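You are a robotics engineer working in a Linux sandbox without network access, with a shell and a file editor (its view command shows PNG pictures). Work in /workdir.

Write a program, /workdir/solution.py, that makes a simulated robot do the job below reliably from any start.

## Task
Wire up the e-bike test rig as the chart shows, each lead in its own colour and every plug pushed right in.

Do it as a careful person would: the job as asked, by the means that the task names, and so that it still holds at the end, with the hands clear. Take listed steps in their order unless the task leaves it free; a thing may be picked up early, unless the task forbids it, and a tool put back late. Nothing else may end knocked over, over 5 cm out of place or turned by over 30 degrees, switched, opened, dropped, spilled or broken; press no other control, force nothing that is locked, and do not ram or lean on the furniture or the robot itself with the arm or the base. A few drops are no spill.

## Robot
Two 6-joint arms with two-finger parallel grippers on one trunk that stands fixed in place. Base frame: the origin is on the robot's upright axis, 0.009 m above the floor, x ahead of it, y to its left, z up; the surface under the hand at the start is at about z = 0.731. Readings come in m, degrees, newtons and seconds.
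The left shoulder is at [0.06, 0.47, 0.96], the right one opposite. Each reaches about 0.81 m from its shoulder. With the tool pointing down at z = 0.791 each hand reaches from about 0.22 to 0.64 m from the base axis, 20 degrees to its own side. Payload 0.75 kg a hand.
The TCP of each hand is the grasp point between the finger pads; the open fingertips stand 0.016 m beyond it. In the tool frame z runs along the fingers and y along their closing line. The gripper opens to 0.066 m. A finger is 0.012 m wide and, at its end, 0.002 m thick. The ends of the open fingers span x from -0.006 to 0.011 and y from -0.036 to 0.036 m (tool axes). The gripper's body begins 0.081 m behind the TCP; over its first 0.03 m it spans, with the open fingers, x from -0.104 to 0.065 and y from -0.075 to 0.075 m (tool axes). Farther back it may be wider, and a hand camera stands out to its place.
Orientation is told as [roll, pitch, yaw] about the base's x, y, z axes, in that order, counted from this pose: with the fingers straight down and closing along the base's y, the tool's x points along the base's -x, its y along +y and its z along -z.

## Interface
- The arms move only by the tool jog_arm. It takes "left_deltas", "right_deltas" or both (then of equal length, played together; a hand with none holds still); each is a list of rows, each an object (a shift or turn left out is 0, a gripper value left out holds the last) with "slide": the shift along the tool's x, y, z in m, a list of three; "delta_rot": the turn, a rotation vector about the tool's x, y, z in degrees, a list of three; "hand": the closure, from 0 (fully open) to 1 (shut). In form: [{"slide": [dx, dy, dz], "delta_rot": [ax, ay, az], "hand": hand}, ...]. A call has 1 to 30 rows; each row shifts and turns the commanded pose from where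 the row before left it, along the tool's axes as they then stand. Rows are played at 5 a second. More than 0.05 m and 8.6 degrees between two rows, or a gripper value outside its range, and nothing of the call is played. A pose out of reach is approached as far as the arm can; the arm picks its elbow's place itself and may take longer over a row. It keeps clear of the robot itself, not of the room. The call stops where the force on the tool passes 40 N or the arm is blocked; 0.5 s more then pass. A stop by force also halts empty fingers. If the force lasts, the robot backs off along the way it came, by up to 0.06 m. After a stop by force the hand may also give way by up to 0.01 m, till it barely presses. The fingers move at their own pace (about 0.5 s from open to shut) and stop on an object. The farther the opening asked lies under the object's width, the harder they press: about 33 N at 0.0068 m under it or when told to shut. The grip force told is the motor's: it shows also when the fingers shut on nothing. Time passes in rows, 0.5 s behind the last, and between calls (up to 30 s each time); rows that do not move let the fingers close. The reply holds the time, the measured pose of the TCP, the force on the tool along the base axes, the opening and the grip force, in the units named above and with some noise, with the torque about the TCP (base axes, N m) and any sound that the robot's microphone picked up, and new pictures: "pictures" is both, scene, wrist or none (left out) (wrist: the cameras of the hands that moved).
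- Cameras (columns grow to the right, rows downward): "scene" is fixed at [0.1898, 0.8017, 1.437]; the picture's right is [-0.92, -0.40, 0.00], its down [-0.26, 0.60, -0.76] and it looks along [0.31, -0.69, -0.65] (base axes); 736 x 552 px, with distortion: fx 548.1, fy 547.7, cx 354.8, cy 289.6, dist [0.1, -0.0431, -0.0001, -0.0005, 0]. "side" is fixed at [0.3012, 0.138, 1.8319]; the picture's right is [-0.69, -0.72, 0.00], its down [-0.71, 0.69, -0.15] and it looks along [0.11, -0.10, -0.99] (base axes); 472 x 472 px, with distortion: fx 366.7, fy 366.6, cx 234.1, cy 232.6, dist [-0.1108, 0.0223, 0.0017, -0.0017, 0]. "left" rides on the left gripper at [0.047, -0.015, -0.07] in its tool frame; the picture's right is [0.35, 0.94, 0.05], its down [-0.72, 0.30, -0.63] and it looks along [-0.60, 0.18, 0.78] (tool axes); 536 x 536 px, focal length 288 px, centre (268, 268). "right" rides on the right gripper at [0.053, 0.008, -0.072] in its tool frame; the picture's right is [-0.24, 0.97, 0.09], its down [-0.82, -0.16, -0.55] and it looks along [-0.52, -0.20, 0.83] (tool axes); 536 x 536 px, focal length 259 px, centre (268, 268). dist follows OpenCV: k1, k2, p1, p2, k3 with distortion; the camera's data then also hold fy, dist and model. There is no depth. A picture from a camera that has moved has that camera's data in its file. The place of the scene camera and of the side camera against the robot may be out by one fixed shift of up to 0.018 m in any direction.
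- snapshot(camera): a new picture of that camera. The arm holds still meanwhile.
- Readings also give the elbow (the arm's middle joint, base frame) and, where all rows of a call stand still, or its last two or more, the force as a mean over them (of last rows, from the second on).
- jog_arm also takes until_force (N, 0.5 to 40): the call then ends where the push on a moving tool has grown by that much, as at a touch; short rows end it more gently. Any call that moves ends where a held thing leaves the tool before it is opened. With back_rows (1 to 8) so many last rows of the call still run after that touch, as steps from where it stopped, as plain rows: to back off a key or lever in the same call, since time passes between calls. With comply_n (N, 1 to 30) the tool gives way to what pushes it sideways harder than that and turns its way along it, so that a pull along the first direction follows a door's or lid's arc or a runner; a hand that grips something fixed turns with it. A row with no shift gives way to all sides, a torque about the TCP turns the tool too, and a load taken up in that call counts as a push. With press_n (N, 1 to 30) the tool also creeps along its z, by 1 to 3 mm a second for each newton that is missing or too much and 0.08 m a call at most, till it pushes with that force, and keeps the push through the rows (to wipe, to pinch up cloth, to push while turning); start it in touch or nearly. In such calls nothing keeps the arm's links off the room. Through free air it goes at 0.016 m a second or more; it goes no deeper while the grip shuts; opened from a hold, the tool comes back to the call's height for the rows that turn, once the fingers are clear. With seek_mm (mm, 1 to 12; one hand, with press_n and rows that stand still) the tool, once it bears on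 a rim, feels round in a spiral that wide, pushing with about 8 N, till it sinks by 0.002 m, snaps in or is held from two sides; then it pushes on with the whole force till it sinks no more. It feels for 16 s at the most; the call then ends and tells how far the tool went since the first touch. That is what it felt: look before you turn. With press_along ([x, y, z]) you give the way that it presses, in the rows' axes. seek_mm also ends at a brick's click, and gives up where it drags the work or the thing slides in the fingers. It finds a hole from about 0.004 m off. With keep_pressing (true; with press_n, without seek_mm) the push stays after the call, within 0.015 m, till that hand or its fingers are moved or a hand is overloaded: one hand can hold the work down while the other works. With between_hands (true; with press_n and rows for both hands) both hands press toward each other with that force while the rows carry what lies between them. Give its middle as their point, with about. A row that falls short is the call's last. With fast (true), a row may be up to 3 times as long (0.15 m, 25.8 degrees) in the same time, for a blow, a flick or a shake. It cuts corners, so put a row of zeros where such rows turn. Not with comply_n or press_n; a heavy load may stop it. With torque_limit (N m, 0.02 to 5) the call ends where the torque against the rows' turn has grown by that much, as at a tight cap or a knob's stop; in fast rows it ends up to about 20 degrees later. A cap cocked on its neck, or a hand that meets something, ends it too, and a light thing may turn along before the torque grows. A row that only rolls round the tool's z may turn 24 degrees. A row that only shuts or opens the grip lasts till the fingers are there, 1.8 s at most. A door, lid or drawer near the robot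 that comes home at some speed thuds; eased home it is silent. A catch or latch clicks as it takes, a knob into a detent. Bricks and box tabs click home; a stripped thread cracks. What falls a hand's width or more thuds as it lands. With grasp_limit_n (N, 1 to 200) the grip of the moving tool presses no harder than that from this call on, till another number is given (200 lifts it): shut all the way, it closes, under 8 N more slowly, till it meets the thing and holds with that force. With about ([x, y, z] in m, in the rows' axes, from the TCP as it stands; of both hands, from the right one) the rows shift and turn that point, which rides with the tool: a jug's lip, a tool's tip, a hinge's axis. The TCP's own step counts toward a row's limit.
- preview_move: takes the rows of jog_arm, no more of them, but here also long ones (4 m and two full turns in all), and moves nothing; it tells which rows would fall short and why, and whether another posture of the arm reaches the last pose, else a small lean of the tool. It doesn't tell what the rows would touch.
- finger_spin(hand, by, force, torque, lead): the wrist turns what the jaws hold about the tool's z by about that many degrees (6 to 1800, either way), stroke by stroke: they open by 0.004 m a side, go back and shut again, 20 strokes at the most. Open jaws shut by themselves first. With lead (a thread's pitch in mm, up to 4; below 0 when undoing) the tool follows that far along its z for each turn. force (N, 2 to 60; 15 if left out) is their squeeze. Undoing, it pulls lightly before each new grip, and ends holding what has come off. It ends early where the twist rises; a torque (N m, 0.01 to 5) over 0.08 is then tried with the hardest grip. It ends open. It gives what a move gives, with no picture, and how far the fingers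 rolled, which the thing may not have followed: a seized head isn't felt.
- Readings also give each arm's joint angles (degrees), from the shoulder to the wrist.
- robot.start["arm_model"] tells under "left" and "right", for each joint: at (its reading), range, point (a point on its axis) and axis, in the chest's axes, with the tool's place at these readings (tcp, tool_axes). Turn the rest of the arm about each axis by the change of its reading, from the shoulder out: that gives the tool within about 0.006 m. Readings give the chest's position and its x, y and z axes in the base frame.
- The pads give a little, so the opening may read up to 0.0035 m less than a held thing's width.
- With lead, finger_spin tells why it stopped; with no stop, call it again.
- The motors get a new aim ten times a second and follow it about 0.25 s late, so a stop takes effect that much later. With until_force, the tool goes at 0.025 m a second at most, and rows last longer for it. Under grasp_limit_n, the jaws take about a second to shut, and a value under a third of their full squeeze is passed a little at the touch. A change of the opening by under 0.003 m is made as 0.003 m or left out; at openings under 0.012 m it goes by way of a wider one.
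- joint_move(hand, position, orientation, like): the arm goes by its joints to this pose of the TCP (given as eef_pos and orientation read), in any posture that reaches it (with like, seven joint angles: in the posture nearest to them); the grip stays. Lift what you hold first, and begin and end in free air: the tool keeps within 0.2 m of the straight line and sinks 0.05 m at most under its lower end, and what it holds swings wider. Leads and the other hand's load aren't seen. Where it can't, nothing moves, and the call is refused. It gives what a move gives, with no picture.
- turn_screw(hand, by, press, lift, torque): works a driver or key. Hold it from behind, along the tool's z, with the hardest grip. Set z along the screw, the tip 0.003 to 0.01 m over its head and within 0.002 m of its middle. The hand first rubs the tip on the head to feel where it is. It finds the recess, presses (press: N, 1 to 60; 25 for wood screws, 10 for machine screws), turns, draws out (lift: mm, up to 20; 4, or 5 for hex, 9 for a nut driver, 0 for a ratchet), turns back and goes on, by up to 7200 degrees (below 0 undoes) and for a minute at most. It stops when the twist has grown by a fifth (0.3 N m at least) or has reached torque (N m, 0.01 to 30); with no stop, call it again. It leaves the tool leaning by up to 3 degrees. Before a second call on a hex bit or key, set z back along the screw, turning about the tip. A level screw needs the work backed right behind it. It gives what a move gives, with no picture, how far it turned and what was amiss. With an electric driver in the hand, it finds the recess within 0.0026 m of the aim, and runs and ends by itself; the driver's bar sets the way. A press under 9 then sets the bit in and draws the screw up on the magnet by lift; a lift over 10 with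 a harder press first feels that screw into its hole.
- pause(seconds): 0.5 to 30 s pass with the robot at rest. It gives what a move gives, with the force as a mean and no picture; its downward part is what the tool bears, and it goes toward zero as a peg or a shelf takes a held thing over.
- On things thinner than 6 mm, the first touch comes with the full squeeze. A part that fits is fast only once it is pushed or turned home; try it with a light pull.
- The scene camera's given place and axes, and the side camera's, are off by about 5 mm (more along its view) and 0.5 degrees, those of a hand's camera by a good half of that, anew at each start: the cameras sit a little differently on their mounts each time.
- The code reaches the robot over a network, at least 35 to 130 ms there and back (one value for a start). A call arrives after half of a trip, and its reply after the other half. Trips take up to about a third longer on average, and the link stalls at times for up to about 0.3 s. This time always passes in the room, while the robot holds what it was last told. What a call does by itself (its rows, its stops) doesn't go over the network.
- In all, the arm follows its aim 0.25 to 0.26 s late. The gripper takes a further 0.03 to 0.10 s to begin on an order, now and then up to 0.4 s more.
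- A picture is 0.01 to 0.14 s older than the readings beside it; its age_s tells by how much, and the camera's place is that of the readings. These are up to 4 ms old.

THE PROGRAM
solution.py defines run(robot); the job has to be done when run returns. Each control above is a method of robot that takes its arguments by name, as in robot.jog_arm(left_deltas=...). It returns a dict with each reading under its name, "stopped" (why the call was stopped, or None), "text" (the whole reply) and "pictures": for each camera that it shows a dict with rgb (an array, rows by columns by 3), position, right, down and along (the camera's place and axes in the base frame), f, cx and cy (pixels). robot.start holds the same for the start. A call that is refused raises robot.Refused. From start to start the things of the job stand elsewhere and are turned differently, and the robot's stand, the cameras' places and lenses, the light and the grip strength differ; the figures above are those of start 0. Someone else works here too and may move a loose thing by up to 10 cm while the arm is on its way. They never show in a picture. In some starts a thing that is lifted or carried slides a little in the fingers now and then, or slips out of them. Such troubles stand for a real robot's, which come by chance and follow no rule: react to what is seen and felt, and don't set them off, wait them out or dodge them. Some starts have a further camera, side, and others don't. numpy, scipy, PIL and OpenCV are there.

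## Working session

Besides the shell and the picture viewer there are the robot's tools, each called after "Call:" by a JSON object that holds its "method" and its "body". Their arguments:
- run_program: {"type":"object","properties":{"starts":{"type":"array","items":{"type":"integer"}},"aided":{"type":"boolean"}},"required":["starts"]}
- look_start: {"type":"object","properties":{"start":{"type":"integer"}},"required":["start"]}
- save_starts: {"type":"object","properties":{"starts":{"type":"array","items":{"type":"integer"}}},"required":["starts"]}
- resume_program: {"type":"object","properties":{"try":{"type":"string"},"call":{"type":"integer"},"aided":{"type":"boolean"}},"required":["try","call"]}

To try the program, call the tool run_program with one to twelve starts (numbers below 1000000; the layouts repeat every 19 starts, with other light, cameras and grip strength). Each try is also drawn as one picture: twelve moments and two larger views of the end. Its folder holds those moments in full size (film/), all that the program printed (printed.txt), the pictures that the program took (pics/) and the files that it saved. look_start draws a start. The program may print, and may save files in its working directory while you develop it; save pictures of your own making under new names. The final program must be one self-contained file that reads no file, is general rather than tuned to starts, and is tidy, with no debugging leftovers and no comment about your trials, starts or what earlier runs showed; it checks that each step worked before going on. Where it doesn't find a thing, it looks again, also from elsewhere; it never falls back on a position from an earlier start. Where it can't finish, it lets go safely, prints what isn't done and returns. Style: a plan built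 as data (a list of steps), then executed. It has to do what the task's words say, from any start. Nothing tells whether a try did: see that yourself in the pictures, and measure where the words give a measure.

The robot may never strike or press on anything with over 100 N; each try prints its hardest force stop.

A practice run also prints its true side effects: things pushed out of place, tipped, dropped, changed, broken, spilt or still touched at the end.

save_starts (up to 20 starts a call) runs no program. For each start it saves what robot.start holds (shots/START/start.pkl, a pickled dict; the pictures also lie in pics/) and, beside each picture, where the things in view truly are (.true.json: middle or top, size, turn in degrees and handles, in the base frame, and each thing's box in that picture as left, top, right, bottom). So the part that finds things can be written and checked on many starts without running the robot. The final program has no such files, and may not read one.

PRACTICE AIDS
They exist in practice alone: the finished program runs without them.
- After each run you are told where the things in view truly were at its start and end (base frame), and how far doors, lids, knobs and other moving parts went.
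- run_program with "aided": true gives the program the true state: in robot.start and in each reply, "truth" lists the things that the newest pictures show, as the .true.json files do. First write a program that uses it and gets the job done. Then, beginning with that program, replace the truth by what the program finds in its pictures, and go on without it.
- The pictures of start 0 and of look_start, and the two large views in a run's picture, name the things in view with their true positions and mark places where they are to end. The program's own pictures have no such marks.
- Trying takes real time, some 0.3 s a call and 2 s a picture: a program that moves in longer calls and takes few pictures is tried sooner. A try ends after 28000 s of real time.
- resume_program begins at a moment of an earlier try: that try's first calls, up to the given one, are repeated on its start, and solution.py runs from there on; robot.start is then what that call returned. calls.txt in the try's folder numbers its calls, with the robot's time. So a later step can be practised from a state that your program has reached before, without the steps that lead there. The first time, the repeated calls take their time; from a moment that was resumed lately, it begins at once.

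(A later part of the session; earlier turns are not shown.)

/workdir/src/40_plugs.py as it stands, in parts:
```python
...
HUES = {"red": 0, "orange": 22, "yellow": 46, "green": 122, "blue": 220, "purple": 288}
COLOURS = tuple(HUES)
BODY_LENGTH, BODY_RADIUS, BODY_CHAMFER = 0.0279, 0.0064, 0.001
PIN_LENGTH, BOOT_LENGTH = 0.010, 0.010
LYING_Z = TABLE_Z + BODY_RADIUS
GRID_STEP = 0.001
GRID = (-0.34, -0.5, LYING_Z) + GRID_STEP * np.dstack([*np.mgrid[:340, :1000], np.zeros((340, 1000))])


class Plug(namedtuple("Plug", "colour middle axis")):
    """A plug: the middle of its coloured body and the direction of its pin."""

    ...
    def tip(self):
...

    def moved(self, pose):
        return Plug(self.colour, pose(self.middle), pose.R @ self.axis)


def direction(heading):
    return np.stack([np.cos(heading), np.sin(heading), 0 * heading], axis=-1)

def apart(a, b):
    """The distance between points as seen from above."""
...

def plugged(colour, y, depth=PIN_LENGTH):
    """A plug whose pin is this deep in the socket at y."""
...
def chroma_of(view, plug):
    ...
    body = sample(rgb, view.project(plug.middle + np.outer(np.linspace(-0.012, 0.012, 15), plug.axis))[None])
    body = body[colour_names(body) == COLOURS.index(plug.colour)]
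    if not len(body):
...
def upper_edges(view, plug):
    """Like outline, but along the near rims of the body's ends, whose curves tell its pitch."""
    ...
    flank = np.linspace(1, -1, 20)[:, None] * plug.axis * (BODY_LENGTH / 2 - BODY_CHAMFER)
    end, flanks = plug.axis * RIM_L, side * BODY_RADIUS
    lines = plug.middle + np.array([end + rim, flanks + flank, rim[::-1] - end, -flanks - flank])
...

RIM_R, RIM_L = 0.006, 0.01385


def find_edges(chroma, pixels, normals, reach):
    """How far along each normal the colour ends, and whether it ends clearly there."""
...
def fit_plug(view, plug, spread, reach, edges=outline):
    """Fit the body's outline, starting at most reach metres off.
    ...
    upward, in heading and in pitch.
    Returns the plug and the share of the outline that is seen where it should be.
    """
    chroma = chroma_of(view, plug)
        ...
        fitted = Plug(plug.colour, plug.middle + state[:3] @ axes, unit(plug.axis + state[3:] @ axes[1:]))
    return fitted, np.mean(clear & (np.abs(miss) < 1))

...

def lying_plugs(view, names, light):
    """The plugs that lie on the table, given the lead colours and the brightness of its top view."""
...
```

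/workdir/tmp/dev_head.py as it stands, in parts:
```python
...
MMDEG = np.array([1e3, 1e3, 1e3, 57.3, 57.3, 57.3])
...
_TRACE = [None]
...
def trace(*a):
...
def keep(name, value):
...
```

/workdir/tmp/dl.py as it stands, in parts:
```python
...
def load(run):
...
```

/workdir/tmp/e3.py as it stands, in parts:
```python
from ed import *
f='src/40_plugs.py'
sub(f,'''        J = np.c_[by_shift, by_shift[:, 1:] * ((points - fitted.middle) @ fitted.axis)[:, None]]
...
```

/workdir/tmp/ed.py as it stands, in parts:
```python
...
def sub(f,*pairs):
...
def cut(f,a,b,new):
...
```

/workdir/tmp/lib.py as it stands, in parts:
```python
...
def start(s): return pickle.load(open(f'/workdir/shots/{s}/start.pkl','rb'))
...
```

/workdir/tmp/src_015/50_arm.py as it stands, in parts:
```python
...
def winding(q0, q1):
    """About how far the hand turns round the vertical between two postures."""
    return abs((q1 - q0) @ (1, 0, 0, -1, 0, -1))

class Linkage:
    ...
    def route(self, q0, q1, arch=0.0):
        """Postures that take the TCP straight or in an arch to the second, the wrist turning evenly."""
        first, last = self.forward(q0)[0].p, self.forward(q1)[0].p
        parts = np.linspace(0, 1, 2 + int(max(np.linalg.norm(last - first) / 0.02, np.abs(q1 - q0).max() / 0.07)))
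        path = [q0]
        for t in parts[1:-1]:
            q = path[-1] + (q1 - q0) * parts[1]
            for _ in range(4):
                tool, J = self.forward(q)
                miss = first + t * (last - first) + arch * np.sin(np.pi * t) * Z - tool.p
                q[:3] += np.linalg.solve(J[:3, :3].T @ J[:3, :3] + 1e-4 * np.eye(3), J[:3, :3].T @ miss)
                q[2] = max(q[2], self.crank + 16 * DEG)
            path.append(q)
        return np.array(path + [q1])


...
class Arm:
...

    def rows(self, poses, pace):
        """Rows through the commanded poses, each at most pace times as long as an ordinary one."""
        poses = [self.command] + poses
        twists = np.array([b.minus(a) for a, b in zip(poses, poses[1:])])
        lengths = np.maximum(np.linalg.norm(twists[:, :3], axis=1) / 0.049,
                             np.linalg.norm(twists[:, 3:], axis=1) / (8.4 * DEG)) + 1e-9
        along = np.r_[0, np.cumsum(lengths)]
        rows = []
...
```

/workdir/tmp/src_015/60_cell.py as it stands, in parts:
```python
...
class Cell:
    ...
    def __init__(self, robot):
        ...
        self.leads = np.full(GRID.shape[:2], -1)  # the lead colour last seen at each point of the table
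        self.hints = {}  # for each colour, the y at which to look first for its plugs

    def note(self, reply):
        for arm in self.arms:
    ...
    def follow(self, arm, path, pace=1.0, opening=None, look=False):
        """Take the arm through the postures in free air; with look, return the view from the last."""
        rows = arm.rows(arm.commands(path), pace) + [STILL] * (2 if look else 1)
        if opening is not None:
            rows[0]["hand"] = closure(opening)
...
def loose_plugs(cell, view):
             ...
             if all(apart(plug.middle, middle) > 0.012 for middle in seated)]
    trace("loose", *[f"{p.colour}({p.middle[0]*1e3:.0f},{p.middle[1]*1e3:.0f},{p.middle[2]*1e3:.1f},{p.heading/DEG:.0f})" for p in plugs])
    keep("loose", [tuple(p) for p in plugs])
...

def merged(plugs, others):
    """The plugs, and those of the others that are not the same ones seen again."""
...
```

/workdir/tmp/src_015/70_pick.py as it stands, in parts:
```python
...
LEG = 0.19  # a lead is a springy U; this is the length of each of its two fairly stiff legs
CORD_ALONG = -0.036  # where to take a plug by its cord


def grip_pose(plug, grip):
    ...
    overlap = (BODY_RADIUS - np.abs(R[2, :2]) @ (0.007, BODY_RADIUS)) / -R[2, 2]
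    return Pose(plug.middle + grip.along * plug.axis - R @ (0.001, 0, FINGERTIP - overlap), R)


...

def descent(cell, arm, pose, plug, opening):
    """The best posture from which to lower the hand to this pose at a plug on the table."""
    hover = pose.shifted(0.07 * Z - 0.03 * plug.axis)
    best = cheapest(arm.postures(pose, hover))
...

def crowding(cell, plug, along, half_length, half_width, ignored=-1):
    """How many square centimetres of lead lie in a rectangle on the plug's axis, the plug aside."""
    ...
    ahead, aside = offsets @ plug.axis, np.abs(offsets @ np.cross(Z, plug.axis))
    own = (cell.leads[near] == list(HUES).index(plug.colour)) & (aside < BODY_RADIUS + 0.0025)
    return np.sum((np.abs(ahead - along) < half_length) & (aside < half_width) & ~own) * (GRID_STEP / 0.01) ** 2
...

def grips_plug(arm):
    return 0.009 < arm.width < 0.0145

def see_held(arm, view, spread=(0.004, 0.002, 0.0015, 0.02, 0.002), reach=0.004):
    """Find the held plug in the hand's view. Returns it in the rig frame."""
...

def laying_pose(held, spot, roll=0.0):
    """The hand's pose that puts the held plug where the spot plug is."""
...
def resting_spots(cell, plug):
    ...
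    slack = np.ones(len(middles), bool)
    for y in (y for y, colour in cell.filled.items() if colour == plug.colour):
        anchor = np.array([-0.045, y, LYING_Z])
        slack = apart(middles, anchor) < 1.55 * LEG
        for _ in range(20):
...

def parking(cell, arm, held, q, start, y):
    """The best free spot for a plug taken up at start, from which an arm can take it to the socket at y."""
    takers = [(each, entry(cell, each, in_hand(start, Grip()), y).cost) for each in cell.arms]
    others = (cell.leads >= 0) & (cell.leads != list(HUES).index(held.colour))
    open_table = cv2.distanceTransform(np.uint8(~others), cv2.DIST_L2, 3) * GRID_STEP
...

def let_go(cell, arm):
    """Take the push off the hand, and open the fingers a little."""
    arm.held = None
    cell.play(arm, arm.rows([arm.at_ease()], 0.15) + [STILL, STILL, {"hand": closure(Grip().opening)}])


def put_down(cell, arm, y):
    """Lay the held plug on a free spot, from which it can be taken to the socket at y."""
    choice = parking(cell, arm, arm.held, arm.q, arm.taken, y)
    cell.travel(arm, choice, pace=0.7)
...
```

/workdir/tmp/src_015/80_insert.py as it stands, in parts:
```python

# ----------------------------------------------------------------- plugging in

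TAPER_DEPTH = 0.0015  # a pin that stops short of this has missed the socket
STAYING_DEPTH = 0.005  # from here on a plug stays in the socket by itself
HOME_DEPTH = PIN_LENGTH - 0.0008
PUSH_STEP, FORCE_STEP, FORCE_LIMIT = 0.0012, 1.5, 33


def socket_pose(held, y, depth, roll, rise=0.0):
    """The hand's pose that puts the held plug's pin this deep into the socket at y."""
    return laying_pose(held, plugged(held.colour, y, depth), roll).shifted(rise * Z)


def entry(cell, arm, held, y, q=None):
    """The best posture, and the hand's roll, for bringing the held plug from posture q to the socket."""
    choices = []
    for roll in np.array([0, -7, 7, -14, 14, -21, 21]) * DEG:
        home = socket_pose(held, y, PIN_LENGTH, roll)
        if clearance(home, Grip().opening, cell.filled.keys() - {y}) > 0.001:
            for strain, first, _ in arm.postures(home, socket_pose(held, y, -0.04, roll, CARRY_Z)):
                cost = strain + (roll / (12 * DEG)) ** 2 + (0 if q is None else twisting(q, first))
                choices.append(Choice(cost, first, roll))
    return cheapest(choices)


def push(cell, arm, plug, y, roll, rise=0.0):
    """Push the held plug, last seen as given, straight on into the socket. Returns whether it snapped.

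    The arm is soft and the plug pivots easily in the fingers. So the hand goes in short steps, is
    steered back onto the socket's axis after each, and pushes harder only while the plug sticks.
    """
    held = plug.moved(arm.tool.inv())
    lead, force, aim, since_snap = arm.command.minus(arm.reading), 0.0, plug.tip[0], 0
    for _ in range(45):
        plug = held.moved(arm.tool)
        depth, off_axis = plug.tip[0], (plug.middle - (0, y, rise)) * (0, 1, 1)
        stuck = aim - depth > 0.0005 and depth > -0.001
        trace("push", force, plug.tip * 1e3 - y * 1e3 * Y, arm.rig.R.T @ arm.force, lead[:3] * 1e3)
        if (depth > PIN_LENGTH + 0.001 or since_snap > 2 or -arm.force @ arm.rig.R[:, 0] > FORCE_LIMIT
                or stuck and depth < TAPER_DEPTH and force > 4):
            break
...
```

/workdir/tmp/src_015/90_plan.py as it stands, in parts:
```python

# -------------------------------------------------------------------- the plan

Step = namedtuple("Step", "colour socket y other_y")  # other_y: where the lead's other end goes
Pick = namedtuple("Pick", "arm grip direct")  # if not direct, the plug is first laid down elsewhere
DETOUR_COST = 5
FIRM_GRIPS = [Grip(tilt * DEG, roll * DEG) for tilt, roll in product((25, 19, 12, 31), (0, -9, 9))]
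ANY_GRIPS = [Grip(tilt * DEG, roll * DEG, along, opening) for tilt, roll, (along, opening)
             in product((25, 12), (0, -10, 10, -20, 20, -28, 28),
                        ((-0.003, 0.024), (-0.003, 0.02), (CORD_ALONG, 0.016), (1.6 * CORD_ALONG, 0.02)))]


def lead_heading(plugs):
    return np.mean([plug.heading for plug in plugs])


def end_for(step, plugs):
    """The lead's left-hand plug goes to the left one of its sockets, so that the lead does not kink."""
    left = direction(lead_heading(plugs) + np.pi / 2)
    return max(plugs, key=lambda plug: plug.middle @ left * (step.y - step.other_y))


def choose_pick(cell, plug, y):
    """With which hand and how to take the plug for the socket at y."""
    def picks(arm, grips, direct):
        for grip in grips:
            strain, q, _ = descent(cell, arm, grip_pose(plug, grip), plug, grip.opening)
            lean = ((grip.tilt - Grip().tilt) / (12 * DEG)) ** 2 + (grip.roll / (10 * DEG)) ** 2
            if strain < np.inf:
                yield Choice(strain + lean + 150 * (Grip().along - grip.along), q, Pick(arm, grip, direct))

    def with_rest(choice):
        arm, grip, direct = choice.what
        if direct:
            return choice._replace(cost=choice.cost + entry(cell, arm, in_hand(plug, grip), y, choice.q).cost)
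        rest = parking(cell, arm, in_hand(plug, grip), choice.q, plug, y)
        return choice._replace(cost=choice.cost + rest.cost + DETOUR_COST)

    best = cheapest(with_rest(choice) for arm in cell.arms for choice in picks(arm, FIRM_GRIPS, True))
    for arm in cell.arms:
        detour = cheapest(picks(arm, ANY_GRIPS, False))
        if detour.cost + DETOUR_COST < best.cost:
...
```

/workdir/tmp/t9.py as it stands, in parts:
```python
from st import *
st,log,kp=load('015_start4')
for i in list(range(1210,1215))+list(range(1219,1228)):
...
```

```bash
cd /workdir/tmp && cat > e4.py <<'E'
from ed import *
f='src/40_plugs.py'
sub(f,'0.0279, 0.0064, 0.001','0.0281, 0.0065, 0.001',
'''RIM_R, RIM_L = 0.006, 0.01385


''','','* RIM_R','* (BODY_RADIUS - 0.0004)','plug.axis * RIM_L','plug.axis * BODY_LENGTH / 2',
'''class Plug(namedtuple("Plug", "colour middle axis")):
    """A plug: the middle of its coloured body and the direction of its pin."""''',
'''class Plug(namedtuple("Plug", "colour middle axis share", defaults=[0.0])):
    """A plug: the middle of its coloured body, the direction of its pin, and how much of its edge was seen."""''',
'''    def moved(self, pose):
        return Plug(self.colour, pose(self.middle), pose.R @ self.axis)
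''','''    def moved(self, pose):
        return self._replace(middle=pose(self.middle), axis=pose.R @ self.axis)

    def shifted(self, shift):
        return self._replace(middle=self.middle + shift)
''',
'''def plugged(''','''def clearest(plugs):
    return max(plugs, key=lambda plug: plug.share)


def distinct(plugs):
    """The clearest sighting of each plug, the best first."""
    kept = []
    for plug in sorted(plugs, key=lambda plug: -plug.share):
        if all(apart(plug.middle, other.middle) > 0.011 for other in kept):
            kept.append(plug)
    return kept


def on_grid(image, points):
    """The values of a top view at a two-dimensional array of points."""
    return sample(np.float32(image), (points - GRID[0, 0])[..., 1::-1] / GRID_STEP)


def plugged(''',
'''    Returns the plug and the share of the outline that is seen where it should be.
''','',
'return fitted, np.mean(clear & (np.abs(miss) < 1))','return fitted._replace(share=np.mean(clear & (np.abs(miss) < 1)))')
cut(f,'def lying_plugs',None,'''def disc(width):
    return cv2.getStructuringElement(cv2.MORPH_ELLIPSE, (width, width))


def lying_plugs(view, names, light):
    """The plugs that lie on the table, given the lead colours and the brightness of its top view."""
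    found = []
    for index, colour in enumerate(COLOURS):
        own = cv2.morphologyEx(np.uint8(names == index), cv2.MORPH_CLOSE, disc(3))
        covered = cv2.morphologyEx(own, cv2.MORPH_CLOSE, disc(11)) & cv2.dilate((names >= 0) & ~own, disc(3))
        count, blobs = cv2.connectedComponents(cv2.morphologyEx(own | covered, cv2.MORPH_OPEN, disc(9)))
        for blob in (blobs == number for number in range(1, count)):
            if 70 < own[blob].sum() < 1300:
                found += [fit_lying(view, rough)
                          for rough in rough_plugs(colour, GRID[blob], np.maximum(own, 0.8 * covered), light)]
    return distinct(plug for plug in found if plug.share > 0.5 and -0.016 < plug.middle[2] - LYING_Z < 0.03)


def rough_plugs(colour, points, mask, light):
    """The best placing, if any fits, of a coloured body with a dark boot over a patch of colour."""
    half, boot = BODY_LENGTH / 2, BODY_LENGTH / 2 + BOOT_LENGTH / 2
    body = list(product(np.linspace(0.002 - half, half - 0.002, 7), (-0.0045, 0, 0.0045)))
    beside = (list(product(np.linspace(-half, half, 5), (-0.0095, 0.0095)))
              + list(product((-half - 0.004, half + 0.004), (-0.005, 0, 0.005))))
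    ends = list(product((-boot - 0.001, 0.001 - boot, boot - 0.001, boot + 0.001), (-0.001, 0.001)))
    middles, axes = points[::3], direction(np.arange(0, 360, 7.5) * DEG)
    pattern = np.array(body + beside + ends) @ np.stack([axes, np.cross(Z, axes)], axis=1)
    places = middles[:, None] + pattern.reshape(-1, 3)
    coloured, shade = (on_grid(image, places).reshape(len(middles), len(axes), -1) for image in (mask, light))
    rear, front = shade[..., -8:-4].mean(-1), shade[..., -4:].mean(-1)
    shape = coloured[..., :len(body)].mean(-1) - coloured[..., len(body):-8].mean(-1)
    booted = (front - rear) / (front + rear + 1)
    i, j = np.unravel_index((shape + 0.3 * booted).argmax(), shape.shape)
    return [Plug(colour, middles[i], axes[j])] if shape[i, j] > 0.5 and booted[i, j] > 0.15 else []


def fit_lying(view, rough):
    """Fit a plug that lies flat, unless it is clearly tipped by its cord."""
    flat = fit_plug(view, rough, (0.01, 0.01, 0.002, 0.3, 0.003), 0.003)
    if flat.share > 0.75:
        return flat
    middle = view.on_level(view.project(rough.middle), LYING_Z + 0.008)
    tipped = clearest(fit_plug(view, Plug(rough.colour, middle, unit(rough.axis + slope * Z)),
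                               (0.01, 0.01, 0.003, 0.3, 0.1), 0.003) for slope in (-0.5, 0.35))
    return tipped if tipped.share > flat.share + 0.15 else flat
''')

f='src/50_arm.py'
sub(f,'''    """About how far the hand turns round the vertical between two postures."""
    return abs((q1 - q0) @ (1, 0, 0, -1, 0, -1))''','''    """About how far the hand turns round the vertical from one posture to another."""
    return (q1 - q0) @ (1, 0, 0, -1, 0, -1)''',
'''        """Postures that take the TCP straight or in an arch to the second, the wrist turning evenly."""
        first, last = self.forward(q0)[0].p, self.forward(q1)[0].p
        parts = np.linspace(0, 1, 2 + int(max(np.linalg.norm(last - first) / 0.02, np.abs(q1 - q0).max() / 0.07)))
        path = [q0]
        for t in parts[1:-1]:
            q = path[-1] + (q1 - q0) * parts[1]
''','''        """Postures that take the TCP straight or in an arch to the second, the wrist turning evenly.

        Where the wrist goes from one bend to the other, it does not turn while it is nearly straight.
        """
        first, last = self.forward(q0)[0].p, self.forward(q1)[0].p
        parts = np.linspace(0, 1, 2 + int(max(np.linalg.norm(last - first) / 0.02, np.abs(q1 - q0).max() / 0.07)))
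        knots, wrists = (0, 1), np.array([q0, q1])[:, 3:]
        if q0[4] * q1[4] < 0:
            middle, bend = wrists.mean(axis=0) * (1, 0, 1), np.sign(q0[4]) * 14 * DEG * Y
            knots, wrists = (0, 0.46, 0.54, 1), np.array([q0[3:], middle + bend, middle - bend, q1[3:]])
        path = [q0]
        for t in parts[1:-1]:
            q = np.r_[path[-1][:3], [np.interp(t, knots, angles) for angles in wrists.T]]
''',
'''    def rows(self, poses, pace):
        """Rows through the commanded poses, each at most pace times as long as an ordinary one."""''',
'''    def rows(self, poses, pace, least=1e-9):
        """Rows through the commanded poses, each at most pace times as long as an ordinary one.

        The way to each pose counts as at least so many ordinary rows.
        """''',
'''        lengths = np.maximum(np.linalg.norm(twists[:, :3], axis=1) / 0.049,
                             np.linalg.norm(twists[:, 3:], axis=1) / (8.4 * DEG)) + 1e-9
''','''        lengths = np.maximum(np.linalg.norm(twists[:, :3], axis=1) / 0.049,
                             np.linalg.norm(twists[:, 3:], axis=1) / (8.4 * DEG)).clip(least)
''')

f='src/60_cell.py'
sub(f,'''        rows = arm.rows(arm.commands(path), pace) + [STILL] * (2 if look else 1)
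''','''        swings = np.abs(np.diff(path, axis=0)).max(axis=1) / (11 * DEG) + 1e-9
        rows = arm.rows(arm.commands(path), pace, swings) + [STILL] * (2 if look else 1)
''',
'''{p.heading/DEG:.0f})"''','''{p.heading/DEG:.0f},{p.axis[2]/DEG:.0f},{p.share*100:.0f}%)"''')
cut(f,'def merged',None,'''def cord_ends(cell, colour):
    """Where the lead was last seen to end, away from its socket: a guess at a plug that cannot be made out."""
    points = GRID[(cell.leads == COLOURS.index(colour)) & OPEN_TABLE]
    points = points[::1 + len(points) // 600]
    ends = []
    for point in points:
        near = points[apart(points, point) < 0.04]
        if len(near) > len(points) / 25 and all(apart(point, anchor) > 0.06 for anchor in cell.anchors(colour)):
            ends.append((point, point - near.mean(axis=0)))
    ends.sort(key=lambda end: np.linalg.norm(end[1]))
    return [Plug(colour, point - 0.005 * unit(outward), unit(outward)) for point, outward in ends[-1:]]


def find_plugs(cell, colour):
    """Look for the lead's loose plugs, first where they are likely to be, then from elsewhere."""
    hint = np.clip(cell.hints.get(colour, 0), -0.32, 0.32)
    places = sorted((hint, -0.3, -0.1, 0.1, 0.3), key=lambda y: abs(y - hint) + (0 < abs(y - hint) < 0.08))
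    count, plugs = 2 - len(cell.anchors(colour)), []
    for ray, distance in ((0.1 * X - Z, 0.34), (0.45 * X - Z, 0.25)):
        for y in places:
            with suppress(Setback):
                seen = look_at_table(cell, y, ray, distance)
                plugs = distinct(plugs + [plug for plug in seen if plug.colour == colour])[:count]
            if sum(plug.share > 0.7 for plug in plugs) == count:
                break
        if plugs:
            return plugs
    plugs = cord_ends(cell, colour)
    if not plugs:
        raise Setback(f"no loose {colour} plug was found")
    return plugs
''')
sub(f,'''    def note(self, reply):''','''    def anchors(self, colour):
        """Where the lead's cord leaves those of its plugs that are in sockets, as seen from above."""
        return [np.array([-0.045, y, LYING_Z]) for y in self.filled if self.filled[y] == colour]

    def note(self, reply):''')
sub('src/40_plugs.py','''np.zeros((340, 1000))])
''','''np.zeros((340, 1000))])
OPEN_TABLE = (np.abs(GRID[..., 0] + 0.155) < 0.135) & (np.abs(GRID[..., 1]) < 0.41)
''')

f='src/70_pick.py'
sub(f,'''CORD_ALONG = -0.036  # where to take a plug by its cord
''','''CORD_ALONG = -0.02  # a grip farther back than this takes the plug by its cord
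''','list(HUES).index(plug.colour)','COLOURS.index(plug.colour)','list(HUES).index(held.colour)','COLOURS.index(held.colour)',
'''    return Pose(plug.middle + grip.along * plug.axis - R @ (0.001, 0, FINGERTIP - overlap), R)
''','''    middle = plug.middle - np.clip(plug.middle[2] - LYING_Z, -0.003, 0.003) * Z
    return Pose(middle + grip.along * plug.axis - R @ (0.001, 0, FINGERTIP - overlap), R)
''','pose.shifted(0.07 * Z - 0.03 * plug.axis)','pose.shifted(0.07 * Z - 0.03 * direction(plug.heading))')
cut(f,'def crowding','def grips_plug','''def straightened(cell, plug, grip):
    """The plug as it would lie if its cord ran straight to it from where this grip takes hold."""
    if grip.along > CORD_ALONG:
        return plug
    cord = cv2.GaussianBlur(np.float32(cell.leads == COLOURS.index(plug.colour)), (0, 0), 1.5)
    point, heading = plug.middle + CORD_ALONG * plug.axis, plug.heading
    point[2], bends = LYING_Z, np.linspace(-0.7, 0.7, 21)
    for _ in range(round((CORD_ALONG - grip.along) / 0.01)):
        probes = point - direction(heading + bends)[:, None] * np.linspace(0.005, 0.025, 9)[:, None]
        heading += bends[np.argmax(on_grid(cord, probes).mean(axis=1) - 0.1 * bends ** 2)]
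        point = point - 0.01 * direction(heading)
    return Plug(plug.colour, point - grip.along * direction(heading), direction(heading))


def crowding(cell, plug, grip):
    """The cost of the leads that lie where the fingers come down for this grip."""
    offsets = GRID[cell.leads >= 0] - plug.middle
    ahead, aside = offsets @ direction(plug.heading), np.abs(offsets @ direction(plug.heading + np.pi / 2))
    own = (cell.leads[cell.leads >= 0] == COLOURS.index(plug.colour)) & (aside < BODY_RADIUS + 0.0025)
    under = (np.abs(ahead - grip.along - 0.002) < 0.009) & (aside < grip.opening / 2 + 0.004)
    return 6 * np.sum(under & ~own) * (GRID_STEP / 0.01) ** 2


def free_grip(cell, plug, grip):
    """The grip with the fingers placed where the leads are least in their way."""
    def cost(other):
        room = clearance(grip_pose(plug, other), other.opening, cell.filled)
        return (crowding(cell, plug, other) + tightness(room)
                + ((other.along - grip.along) / 0.005) ** 2 + (grip.opening - other.opening) / 0.01)

    return min((grip._replace(along=grip.along + shift, opening=min(grip.opening, opening))
                for shift, opening in product((-0.005, -0.0025, 0, 0.0025, 0.005), (1, 0.02))), key=cost)


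''')
cut(f,'def see_held','def laying_pose','''def see_held(arm, view, trust=1.0):
    """Find the held plug in the hand's view. Returns it in the rig frame.

    One view tells its distance and pitch only roughly; a small change of these is trusted by this much.
    """
    def edges(_, plug):
        points, normals = upper_edges(view, plug)
        camera_side = view.tool.R[:, 1] * np.sign(arm.seat.p[1])
        shown = ((points - plug.middle) @ camera_side < 0.0045) | past_fingers(view, points)
        return points[shown], normals[shown]

    if not grips_plug(arm):
        raise Setback("the fingers hold no plug")
    known = arm.held._replace(axis=unit(arm.held.axis * (1, 0, 1)))
    seen = clearest(fit_plug(view, known.shifted(slip * known.axis).moved(view.tool),
                             (0.004, 0.002, 0.003, 0.006, 0.2), 0.003, edges)
                    for slip in (0, -0.004, 0.004, -0.008, 0.008)).moved(view.tool.inv())
    trace("held", seen.share, seen.middle * 1e3, seen.axis / DEG, "tip", seen.moved(view.tool).tip * 1e3, seen.moved(view.tool).axis[1:] / DEG, "w", arm.width * 1e3)
    keep("plug", tuple(seen.moved(view.tool)))
    if seen.share < 0.52:
        raise Setback("the plug does not lie right in the fingers")
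    if seen.axis @ known.axis > np.cos(12 * DEG) and np.linalg.norm(seen.middle - known.middle) < 0.006:
        ray = unit(seen.middle - arm.seat.p)
        seen = Plug(seen.colour, seen.middle + (1 - trust) * ray * ((known.middle - seen.middle) @ ray),
                    unit(seen.axis + (1 - trust) * (known.axis - seen.axis)))
    arm.held = seen
    return seen.moved(view.tool)


def lower(cell, arm, pose, **manner):
    """From above, set the fingertips gently down on the table in this pose."""
    cell.move(arm, pose.shifted(0.05 * Z), pose.shifted(0.018 * Z), pace=0.4, **manner)
    free = arm.force[2]
    for rise in (0.004, 0, -0.003):
        path = straight_path(arm, [pose.shifted(rise * Z)])
        cell.play(arm, arm.rows(arm.commands(path), 0.15) + [STILL])
        trace("lower", arm.tool.minus(pose) * MMDEG, arm.force)
        if arm.force[2] > free + 7:
            break


def pick_up(cell, arm, plug, grip):
    """Close the fingers on the plug or its cord, and lift it."""
    plug = straightened(cell, plug, grip)
    grip = free_grip(cell, plug, grip)
    pose = grip_pose(plug, grip)
    lower(cell, arm, pose, opening=grip.opening)
    arm.held, arm.taken = in_hand(plug, grip), plug
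    cell.play(arm, [{"hand": 1}, STILL])
    trace("grasp", grip.along * 1e3, grip.opening * 1e3, arm.width * 1e3)
    by_cord = grip.along < CORD_ALONG
    if not (by_cord or grips_plug(arm)):
        raise Setback("the fingers did not get the plug")
    lift = (CARRY_Z - plug.middle[2]) * Z - 0.015 * direction(plug.heading)
    return cell.move(arm, pose.shifted(lift), pace=0.3, look=True)


''')
cut(f,'    for y in (y for y, colour in cell.filled','        slack = apart','''    for anchor in cell.anchors(plug.colour):
''')
cut(f,'def parking','def let_go','''def twisting(step, q0, heading0, q1, heading1):
    """The cost of turning a held plug from one posture and heading to another.

    Turned the wrong way round, it would put a loop into its lead.
    """
    wanted = wrap(heading1 - step.bearing) - wrap(heading0 - step.bearing)
    looped = abs(winding(q0, q1) - wanted) > np.pi
    return 25 * looped + (winding(q0, q1) / (130 * DEG)) ** 2 + 0.5 * (q0[4] * q1[4] < 0)


def lean(grip):
    return ((grip.tilt - Grip().tilt) / (12 * DEG)) ** 2 + (grip.roll / (10 * DEG)) ** 2


def parking(cell, step, arm, held, q, start):
    """The best free spot for a plug taken up at start, from which an arm can take it to the step's socket."""
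    takers = [(entry(cell, step, taker, in_hand(start, grip)).cost + lean(grip), taker, grip)
              for taker, grip in product(cell.arms, (Grip(tilt * DEG) for tilt in (19, 31, 37)))]
    takers = [taker for taker in takers if taker[0] < np.inf]
    others = (cell.leads >= 0) & (cell.leads != COLOURS.index(held.colour))
    free = cv2.distanceTransform(np.uint8(~others), cv2.DIST_L2, 3) * GRID_STEP
    spots = []
    for spot in resting_spots(cell, start):
        room = on_grid(free, spot.middle + np.outer((-0.03, -0.008, 0.008, 0.02), spot.axis)[None])
        tight = np.maximum(1 - room / (0.01, 0.025, 0.025, 0.012), 0).sum()
        spots.append(Choice(2 * tight + 4 * apart(spot.middle, start.middle) + 3 * abs(spot.middle[1] - step.y)
                            + 0.3 * spot.heading ** 2 + ((spot.middle[0] + 0.13) / 0.06) ** 2, what=spot))
    best, heading = Choice(), held.moved(arm.tool_at(q)).heading
    for cost, _, spot in sorted(spots, key=lambda choice: choice.cost):
        if all(cost + onward >= best.cost for onward, _, _ in takers):
            break
        for laying in descents(cell, arm, laying_pose(held, spot), spot, Grip().opening):
            laid = cost + laying.cost + twisting(step, q, heading, laying.q, spot.heading)
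            for onward, taker, grip in takers:
                if laid + onward < best.cost:
                    taking = cheapest(descents(cell, taker, grip_pose(spot, grip), spot, grip.opening))
                    if taking.cost < np.inf:
                        onward = lean(grip) + entry(cell, step, taker, in_hand(spot, grip), taking.q).cost
                        best = cheapest([best, Choice(laid + taking.cost + onward, laying.q, spot)])
    return best


''')
cut(f,'def descent(','def straightened','''def descents(cell, arm, pose, plug, opening):
    """The postures from which the hand can be lowered to this pose at a plug on the table."""
    hover = pose.shifted(0.07 * Z - 0.03 * direction(plug.heading))
    for strain, q, _ in arm.postures(pose, hover):
        room = min(clearance(pose, opening, cell.filled), clearance(hover, HOVER_OPENING, cell.filled))
        if room > 0:
            yield Choice(strain + tightness(room), q)


''')
sub(f,'''def put_down(cell, arm, y):
    """Lay the held plug on a free spot, from which it can be taken to the socket at y."""
    choice = parking(cell, arm, arm.held, arm.q, arm.taken, y)''','''def put_down(cell, step, arm):
    """Lay the held plug on a free spot, from which it can be taken to the step's socket."""
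    choice = parking(cell, step, arm, arm.held, arm.q, arm.taken)''')

open('src/80_insert.py','w').write('''

# ----------------------------------------------------------------- plugging in

MOUTH_DEPTH = 0.0008  # from here on the socket holds the pin's tip from the sides
TAPER_DEPTH = 0.0017  # a pin that stops short of this has missed the socket
STAYING_DEPTH = 0.005  # from here on a plug stays in the socket by itself
HOME_DEPTH = PIN_LENGTH - 0.0007
PUSH_STEP, FORCE_STEP, FORCE_LIMIT = 0.0012, 1.5, 33


def socket_pose(held, y, depth, roll, rise=0.0):
    """The hand's pose that puts the held plug's pin this deep into the socket at y."""
    return laying_pose(held, plugged(held.colour, y, depth), roll).shifted(rise * Z)


def entry(cell, step, arm, held, q=None):
    """The best posture, and the hand's roll, for bringing the held plug from posture q to its socket."""
    best = Choice()
    for roll in np.array([0, -7, 7, -14, 14, -21, 21, -28, 28]) * DEG:
        home, rolled = socket_pose(held, step.y, PIN_LENGTH, roll), (roll / (12 * DEG)) ** 2
        if rolled >= best.cost:
            break
        for strain, first, _ in arm.postures(home, socket_pose(held, step.y, -0.04, roll, CARRY_Z)):
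            if clearance(home, Grip().opening, cell.filled.keys() - {step.y}) > 0.001:
                twist = 0 if q is None else twisting(step, q, held.moved(arm.tool_at(q)).heading, first, 0)
                best = cheapest([best, Choice(strain + rolled + twist, first, roll)])
    return best


def push(cell, arm, plug, y, roll, rise=0.0):
    """Push the held plug, last seen as given, straight on into the socket. Returns whether it snapped.

    The arm is soft and the plug pivots easily in the fingers. So the hand goes in short steps, is
    steered back onto the socket's axis after each, and pushes harder only while the plug sticks.
    """
    held = plug.moved(arm.tool.inv())
    lead, force, aim = arm.command.minus(arm.reading), 0.0, plug.tip[0]
    deepest, idle, since_snap = aim, 0, 0
    for _ in range(60):
        plug = held.moved(arm.tool)
        depth = plug.tip[0]
        deepest, idle = (depth, 0) if depth > deepest + 0.0005 else (deepest, idle + 1)
        missed = depth < TAPER_DEPTH and (force > 5 or idle > 9)
        trace("push", force, plug.tip * 1e3 - y * 1e3 * Y, arm.rig.R.T @ arm.force, lead[:3] * 1e3)
        if missed or depth > PIN_LENGTH + 0.001 or since_snap > 2 or -arm.force @ arm.rig.R[:, 0] > FORCE_LIMIT:
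            break
        height = rise * np.interp(depth, (0.003, 0.006), (1, 0.4))
        off_axis, stride = (plug.middle - (0, y, height)) * (0, 1, 1), PUSH_STEP
        if depth < MOUTH_DEPTH:
            lead[:3] += 0.5 * arm.rig.R @ (max(aim - depth, 0) * X - off_axis)
            stride *= 0.4 if np.linalg.norm(off_axis) > 0.0008 - 0.2 * depth else 1
        else:
            lead[:3] -= 0.5 * arm.rig.R @ (off_axis - off_axis.clip(-0.0005, 0.0005))
            force += FORCE_STEP * (aim - depth > 0.0005)
        aim = min(aim + 0.0005, depth) + stride
        target = arm.linkage.forward(arm.joints_for(socket_pose(held, y, aim, roll, height), arm.q))[0]
        reply = cell.play(arm, arm.rows([target.plus(lead + arm.give(held.tip, force * X))], 0.15))
        since_snap += since_snap > 0 or "snap" in str(reply.get("heard"))
    return since_snap > 0


def depth_seen(view, step):
    """How deep a plug of the step's colour is in its socket; zero if the view shows none there."""
    plug = clearest(fit_plug(view, plugged(step.colour, step.y, depth), (0.004, 0.001, 0.0007, 0.03, 0.02), 0.003)
                    for depth in (PIN_LENGTH, STAYING_DEPTH))
    trace("seen", step.colour, step.y, plug.share, plug.tip * 1e3 - step.y * 1e3 * Y, plug.axis[1:] / DEG)
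    keep("plug", tuple(plug))
    return max(plug.tip[0], 0) if plug.share > 0.5 and abs(plug.tip[1] - step.y) < 0.003 else 0


def leave(cell, step, arm):
    """Leave the held plug in the socket, draw the hand back and see that the plug is right in."""
    cell.filled[step.y] = step.colour
    let_go(cell, arm)
    view = cell.move(arm, arm.tool.shifted(0.045 * Z - 0.025 * X), pace=0.3, look=True)
    if depth_seen(view, step) < HOME_DEPTH:
        raise Setback("the plug is not right in")


def plug_in(cell, step, arm):
    """Take the held plug to its socket, push it in and leave it there. After a miss, aim higher or lower."""
    choice = entry(cell, step, arm, arm.held, arm.q)
    see_held(arm, cell.travel(arm, choice, pace=0.7, look=True), trust=0.6)
    y, roll = step.y, choice.what
    trace("entry", choice.cost, roll / DEG, choice.q / DEG)
    for rise in (0.0003, 0.0025, -0.002, 0.0045):
        cell.move(arm, socket_pose(arm.held, y, -0.026, roll, rise + 0.006),
                  socket_pose(arm.held, y, -0.014, roll, rise + 0.003), pace=0.25)
        view = cell.move(arm, socket_pose(arm.held, y, -0.007, roll, rise + 0.001), pace=0.08, look=True)
        plug, snapped = see_held(arm, view, trust=0.3), False
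        with suppress(Setback):
            snapped = push(cell, arm, plug, y, roll, rise)
        if not snapped:
            plug = see_held(arm, cell.view(arm, cell.play(arm, [STILL], look=True), learn=False), trust=0.4)
        if snapped or plug.tip[0] > STAYING_DEPTH:
            return leave(cell, step, arm)
        ease_off(cell, arm)
        cell.move(arm, arm.tool.shifted(-0.02 * X), pace=0.15)
    raise Setback("the plug did not go into the socket")


def press_home(cell, step):
    """Look closely at a plug that was left in its socket; if need be, take hold of it and push it home."""
    holds = [in_hand(plugged(step.colour, step.y), Grip(tilt * DEG, along=-0.006)) for tilt in (25, 35)]
    choice, arm, held = min(((entry(cell, step, arm, held), arm, held) for arm, held in product(cell.arms, holds)),
                            key=lambda way: way[0].cost)
    y, roll = step.y, choice.what
    depth = depth_seen(cell.travel(arm, choice, opening=Grip().opening, look=True), step)
    if not depth:
        del cell.filled[y]
        cell.hints[step.colour] = y
        raise Setback("the plug has come out of the socket")
    if depth < HOME_DEPTH:
        cell.move(arm, socket_pose(held, y, depth - 0.012, roll, 0.012), pace=0.25)
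        cell.move(arm, socket_pose(held, y, depth, roll), pace=0.08)
        arm.held = held
        with suppress(Setback):
            view = cell.view(arm, cell.play(arm, [{"hand": 1}, STILL], look=True), learn=False)
            plug = plugged(step.colour, y, see_held(arm, view).tip[0])
            push(cell, arm, plug, y, roll)
        leave(cell, step, arm)
''')
sub('src/70_pick.py','''def let_go(cell, arm):
    """Take the push off the hand, and open the fingers a little."""
    arm.held = None
    cell.play(arm, arm.rows([arm.at_ease()], 0.15) + [STILL, STILL, {"hand": closure(Grip().opening)}])
''','''def ease_off(cell, arm):
    """Take the push off the hand."""
    with suppress(Setback):
        cell.play(arm, arm.rows([arm.at_ease()], 0.25))


def let_go(cell, arm):
    ease_off(cell, arm)
    arm.held = None
    cell.play(arm, [{"hand": closure(Grip().opening)}])
''')

open('src/90_plan.py','w').write('''

# -------------------------------------------------------------------- the plan

# One plug to put in. The lead's other end goes to other_y. The plug may be turned by up to
# half a turn either way from the heading called bearing without putting a loop into its lead.
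Step = namedtuple("Step", "colour socket y other_y bearing")
Pick = namedtuple("Pick", "arm grip direct")  # if not direct, the plug is first laid down elsewhere
DETOUR_COST = 5
FIRM_GRIPS = [Grip(tilt * DEG, roll * DEG) for tilt, roll in product((25, 19, 31, 12, 37), (0, -9, 9))]
LEANS = [(tilt * DEG, roll * DEG) for tilt, roll in product((25, 12, 0, 35), (0, -10, 10, -20, 20, -28, 28))]
BODY_HOLDS = ((-0.003, 0.024), (-0.003, 0.02))
CORD_HOLDS = ((-0.04, 0.018), (-0.06, 0.02), (-0.09, 0.022), (-0.12, 0.022))


def lead_heading(plugs):
    return np.angle(sum(np.exp(1j * plug.heading) for plug in plugs))


def end_for(step, plugs):
    """The lead's left-hand plug goes to the left one of its sockets, so that the lead does not kink."""
    left = direction(lead_heading(plugs) + np.pi / 2)
    return max(plugs, key=lambda plug: plug.middle @ left * (step.y - step.other_y))


def choose_pick(cell, step, plug, by_cord):
    """With which hand and how to take the plug for this step."""
    def picks(arm, grips, direct):
        target = straightened(cell, plug, grips[0])
        hold = 0.5 * crowding(cell, target, grips[0]) + 3 * (target is not plug) - 60 * grips[0].along
        for grip in grips:
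            for strain, q, _ in descents(cell, arm, grip_pose(target, grip), target, grip.opening):
                yield Choice(hold + strain + lean(grip) + DETOUR_COST * (not direct), q, Pick(arm, grip, direct))

    def with_rest(choice):
        arm, grip, direct = choice.what
        target = straightened(cell, plug, grip)
        held = in_hand(target, grip)
        rest = entry(cell, step, arm, held, choice.q) if direct else parking(cell, step, arm, held, choice.q, target)
        return choice._replace(cost=choice.cost + rest.cost)

    choices, best = [], Choice()
    for arm in cell.arms:
        choices += [] if by_cord else picks(arm, FIRM_GRIPS, True)
        choices.append(cheapest(choice for hold in CORD_HOLDS + (() if by_cord else BODY_HOLDS)
                                for choice in picks(arm, [Grip(*leaning, *hold) for leaning in LEANS], False)))
    for choice in sorted(choices, key=lambda choice: choice.cost):
        if choice.cost < best.cost:
            best = cheapest([best, with_rest(choice)])
    if best.cost == np.inf:
        raise Setback("no hand can take the plug where it lies")
    trace("pick", best.cost, best.what.arm.side, plug.middle * 1e3, plug.heading / DEG, np.array(best.what.grip[:3]) / (DEG, DEG, 1e-3), best.what.direct, best.q / DEG)
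    return best


def fetch(cell, step, by_cord):
    """Pick up the plug for this step, after a close look at it. Returns how it was taken."""
    plugs = []
    for _ in range(3):
        plugs = plugs or find_plugs(cell, step.colour)
        expected = end_for(step, plugs)
        cell.hints[step.colour] = expected.middle[1]
        choice = choose_pick(cell, step, expected, by_cord)
        arm, grip, direct = choice.what
        view = cell.travel(arm, choice, opening=HOVER_OPENING, look=True)
        plugs = [plug for plug in loose_plugs(cell, view)
                 if plug.colour == step.colour and apart(plug.middle, expected.middle) < 0.03]
        plug = min(plugs, key=lambda plug: apart(plug.middle, expected.middle), default=expected)
        if (plugs or by_cord) and apart(plug.middle, expected.middle) < 0.016 and apart(plug.axis, expected.axis) < 0.3:
            view = pick_up(cell, arm, plug, grip)
            if direct:
                see_held(arm, view)
            return choice.what
        plugs = plugs and [plug]
    raise Setback("the plug was not where it had been seen")


def connect(cell, step, by_cord):
    """Bring a plug to the step's socket, by way of the table if it lies badly or has to change hands."""
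    if step.y in cell.filled:
        return press_home(cell, step)
    for _ in range(3):
        pick = fetch(cell, step, by_cord)
        if pick.direct:
            cell.hints[step.colour] = np.clip(cell.hints[step.colour], step.y - 1.5 * LEG, step.y + 1.5 * LEG)
            return plug_in(cell, step, pick.arm)
        put_down(cell, step, pick.arm)
        by_cord = False
    raise Setback("the plug could not be brought within reach of the socket")


def free_hands(cell, step):
    """After a setback, lay down what a hand still holds."""
    for arm in cell.arms:
        if arm.held and arm.width > 0.001 and arm.tool(arm.held.middle)[2] > LYING_Z + 0.015:
            with suppress(Setback):
                ease_off(cell, arm)
                cell.move(arm, arm.tool.shifted(-np.clip(arm.tool.p[0] + 0.06, 0, 0.04) * X), pace=0.2)
                put_down(cell, step, arm)
        if arm.held:
            with suppress(Setback):
                let_go(cell, arm)


def carry_out(cell, step):
    """Try to do one step. A plug that keeps giving trouble is drawn into the open by its cord."""
    for by_cord in (False, False, True, False, False):
        try:
            trace("STEP", step)
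            return connect(cell, step, by_cord)
        except Setback as setback:
            trace("SETBACK", setback)
            cell.troubles[step] = setback
            free_hands(cell, step)


def inspect(cell, plan):
    """Look along the sockets. Returns the steps whose plugs are not seen to be right in."""
    done = set()
    for step in sorted(plan, key=lambda step: step.y):
        if step not in done and step.y in cell.filled:
            with suppress(Setback):
                view = cell.look_at((-0.01, step.y, 0), 0.25 * X - Z, 0.19, (-40, -20, 0, 20, 40, 160, 180, 200))
                done.update(near for near in plan
                            if abs(near.y - step.y) < 0.09 and depth_seen(view, near) >= HOME_DEPTH)
    return [step for step in plan if step not in done]


def make_plan(cell):
    """One step for each plug.

    Leads that lie nearest to the rig go first, so that none gets buried. Of each lead the plug
    on the rig's side goes first, so that the other one trails behind in the open.
    """
    find_rig(cell)
    ports = dict(zip(read_labels(cell), BLOCK_Y))
    chart = read_chart(cell)
    for arm in cell.arms:
        tune(cell, arm)
    plugs, leads = [], []
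    for y in (-0.29, 0, 0.29):
        with suppress(Setback):
            plugs = distinct(plugs + look_at_table(cell, y))
    for number, colour, port in chart:
        ends = [plug for plug in plugs if plug.colour == colour][:2] or find_plugs(cell, colour)
        x, cell.hints[colour], _ = np.mean([plug.middle for plug in ends], axis=0)
        side = 1 if lead_heading(ends) > 0 else -1
        sockets = [(CONTROLLER_Y[NUMBERS.index(number)], f"controller {number}"), (ports[port], port)]
        (first_y, first), (second_y, second) = sorted(sockets)[::side]
        leads.append((-x, [Step(colour, first, first_y, second_y, 0),
                           Step(colour, second, second_y, first_y, side * 110 * DEG)]))
    return [step for _, steps in sorted(leads) for step in steps]


def run(robot):
    cell = Cell(robot)
    try:
        plan = make_plan(cell)
    except Setback as setback:
        print(f"Nothing is wired: {setback}.")
        return
    undone = plan
    for _ in range(3):
        for step in undone:
            carry_out(cell, step)
        undone = inspect(cell, plan)
        if not undone:
            break
    for arm in cell.arms:
        with suppress(Setback):
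            cell.rest(arm)
    for step in undone:
        print(f"Not done: {step.colour} lead to {step.socket} ({cell.troubles.get(step, 'not seen right in')}).")
    print(f"{len(plan) - len(undone)} of {len(plan)} plugs are right in.")
''')
sub('src/60_cell.py','''look first for its plugs
''','''look first for its plugs
        self.troubles = {}  # for each step of the plan, its last setback
''')
E
python3 e4.py && cd .. && ./mk.sh tmp/full.py && cd tmp && cat > t16.py <<'E'
from st import *
import io
S_._TRACE[0]=sys.stdout
def test(run,i,colour,y,oy,b,cord=False):
    st,log,kp=load(run);S_._TRACE[0]=io.StringIO();cell=cell_at(st,log,kp,i)
    j=max(k[1] for k in kp if k[0]=='loose' and k[1]<=i);S_._TRACE[0]=sys.stdout
    t=time.time();P=[p for p in loose_plugs(cell,fullview(cell,log,kp,j)) if p.colour==colour];t1=time.time()
    print('  ends',[(p.middle*1e3,round(p.heading/DEG)) for p in cord_ends(cell,colour)])
    step=Step(colour,'',y,oy,b*DEG)
    try: choose_pick(cell,step,end_for(step,P),cord)
    except Exception as e: print(repr(e))
    print('  t',round(t1-t,2),round(time.time()-t1,2))
test('015_start13',22,'blue',-.1848,-.1,0)
test('015_start13',510,'red',.3548,.06,0)
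test('015_start13',551,'green',.2698,-.02,110)
test('015_start13',931,'red',.3548,.06,110)
test('015_start13',123,'yellow',.1848,.1,110)
test('015_start0',346,'yellow',.1848,.1,110)
test('015_start0',392,'purple',.02,-.27,0)
test('015_start3',588,'green',.27,-.02,110)
test('015_start3',586,'green',.27,-.02,110,True)
test('015_start4',340,'purple',.02,-.27,0)
test('015_start3',149,'blue',-.1848,-.1,0)
E
python3 t16.py | cut -c1-200
```

```text
#0 loose yellow(-168,20,-28.2,111,-0,100%) yellow(-122,38,-25.4,110,-0,100%) blue(-53,336,-32.0,95,0,100%) green(-249,350,-32.9,101,0,99%) green(-201,360,-32.4,102,0,97%) blue(-101,332,-31.7,95,0,97%)
  ends [(array([-101.446,  340.02 ,  -28.5  ]), 85)]
#0 pick 30.761 right [-52.79 335.85 -31.96] 94.823 [25.00 -28.00 -90.00] False [34.60 53.56 54.43 14.61 38.65 107.96]
  t 0.39 0.47
#0 loose red(-187,-308,-30.3,-82,-0,100%) red(-233,-307,-30.9,-91,-0,99%) blue(-71,-22,-28.3,80,0,86%)
  ends [(array([-183.12 , -316.472,  -28.5  ]), -65)]
#0 pick 31.517 right [-187.33 -308.05 -30.31] -82.328 [25.00 0.00 -3.00] False [2.88 19.61 113.26 -31.02 52.77 -70.83]
  t 0.3 1.89
#0 loose green(-249,350,-32.9,103,0,96%) green(-202,362,-33.0,-76,-0,92%)
  ends [(array([-169.229,  155.162,  -28.5  ]), -124)]
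Setback('no hand can take the plug where it lies')
  t 0.32 0.31
#0 loose red(-186,-117,-33.6,-91,0,89%) orange(-39,0,-28.5,84,0,60%) red(-11,81,-21.2,70,-36,53%)
  ends [(array([-201.401,   43.471,  -28.5  ]), -136)]
Setback('no hand can take the plug where it lies')
  t 0.41 0.18
#0 loose blue(-72,-19,-29.8,79,-0,94%) yellow(-177,58,-28.8,80,0,93%) orange(-182,102,-30.9,87,0,89%) orange(-124,104,-28.9,99,0,89%)
  ends [(array([-96.938, -87.217, -28.5  ]), -9)]
#0 pick 7.835 right [-176.51 57.86 -28.75] 79.568 [37.00 0.00 -3.00] True [15.31 24.64 110.21 -123.57 -39.18 -103.26]
  t 0.24 1.18
#0 loose green(-215,303,-30.1,62,0,97%) orange(-214,102,-28.5,75,-0,93%) orange(-260,114,-28.9,75,0,92%) red(-204,-224,-29.3,-108,-0,89%) red(-161,-230,-28.6,-107,0,85%) yellow(1,118,-26.1,79,-0,85%) 
  ends [(array([-54.204, -21.147, -28.5  ]), -76)]
#0 pick 16.348 left [1.40 118.38 -26.11] 79.274 [35.00 -10.00 -60.00] False [-46.41 46.72 71.21 38.00 61.78 64.06]
  t 0.28 0.34
#0 loose purple(-178,-17,-16.2,66,-44,82%) red(-208,-210,-29.9,-99,0,69%)
  ends [(array([-134.869,  -43.924,  -28.5  ]), 80)]
Setback('no hand can take the plug where it lies')
  t 0.29 0.61
#0 loose orange(-194,12,-28.2,75,0,93%) orange(-140,26,-26.9,79,0,90%)
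  ends [(array([-147.935,  -30.389,  -28.5  ]), -67)]
ValueError('max() iterable argument is empty')
  t 0.31 0.02
#0 loose green(-109,145,-29.0,78,0,62%)
  ends [(array([-111.263,  153.055,  -28.5  ]), 98)]
#0 pick 15.310 right [-108.95 144.63 -28.99] 77.636 [25.00 0.00 -90.00] False [38.08 38.39 82.24 25.18 49.74 119.11]
  t 0.17 0.55
#0 loose red(-220,-314,-29.2,-66,-0,100%) red(-176,-296,-30.0,-66,0,100%) purple(-108,-386,-30.4,-109,-0,100%) purple(-63,-402,-30.6,-108,0,99%)
  ends [(array([ -80.955, -285.908,  -28.5  ]), 79)]
#0 pick 25.919 right [-62.64 -401.58 -30.56] -107.985 [12.00 10.00 -3.00] False [38.73 41.18 74.50 -18.12 70.90 -24.96]
  t 0.22 0.8
#0 loose green(-136,273,-30.9,81,-0,100%) blue(-60,380,-32.0,104,0,100%) green(-184,281,-31.1,80,-0,99%) blue(-107,368,-32.5,104,0,99%) yellow(-66,133,-26.8,105,-0,93%) yellow(-113,123,-28.1,105,-0,90
  ends [(array([-31.969, 169.553, -28.5  ]), -6)]
#0 pick 21.389 left [-59.99 379.56 -31.99] 103.781 [25.00 -10.00 -3.00] False [-36.72 44.92 69.76 20.13 80.56 28.19]
  t 0.24 1.13
```

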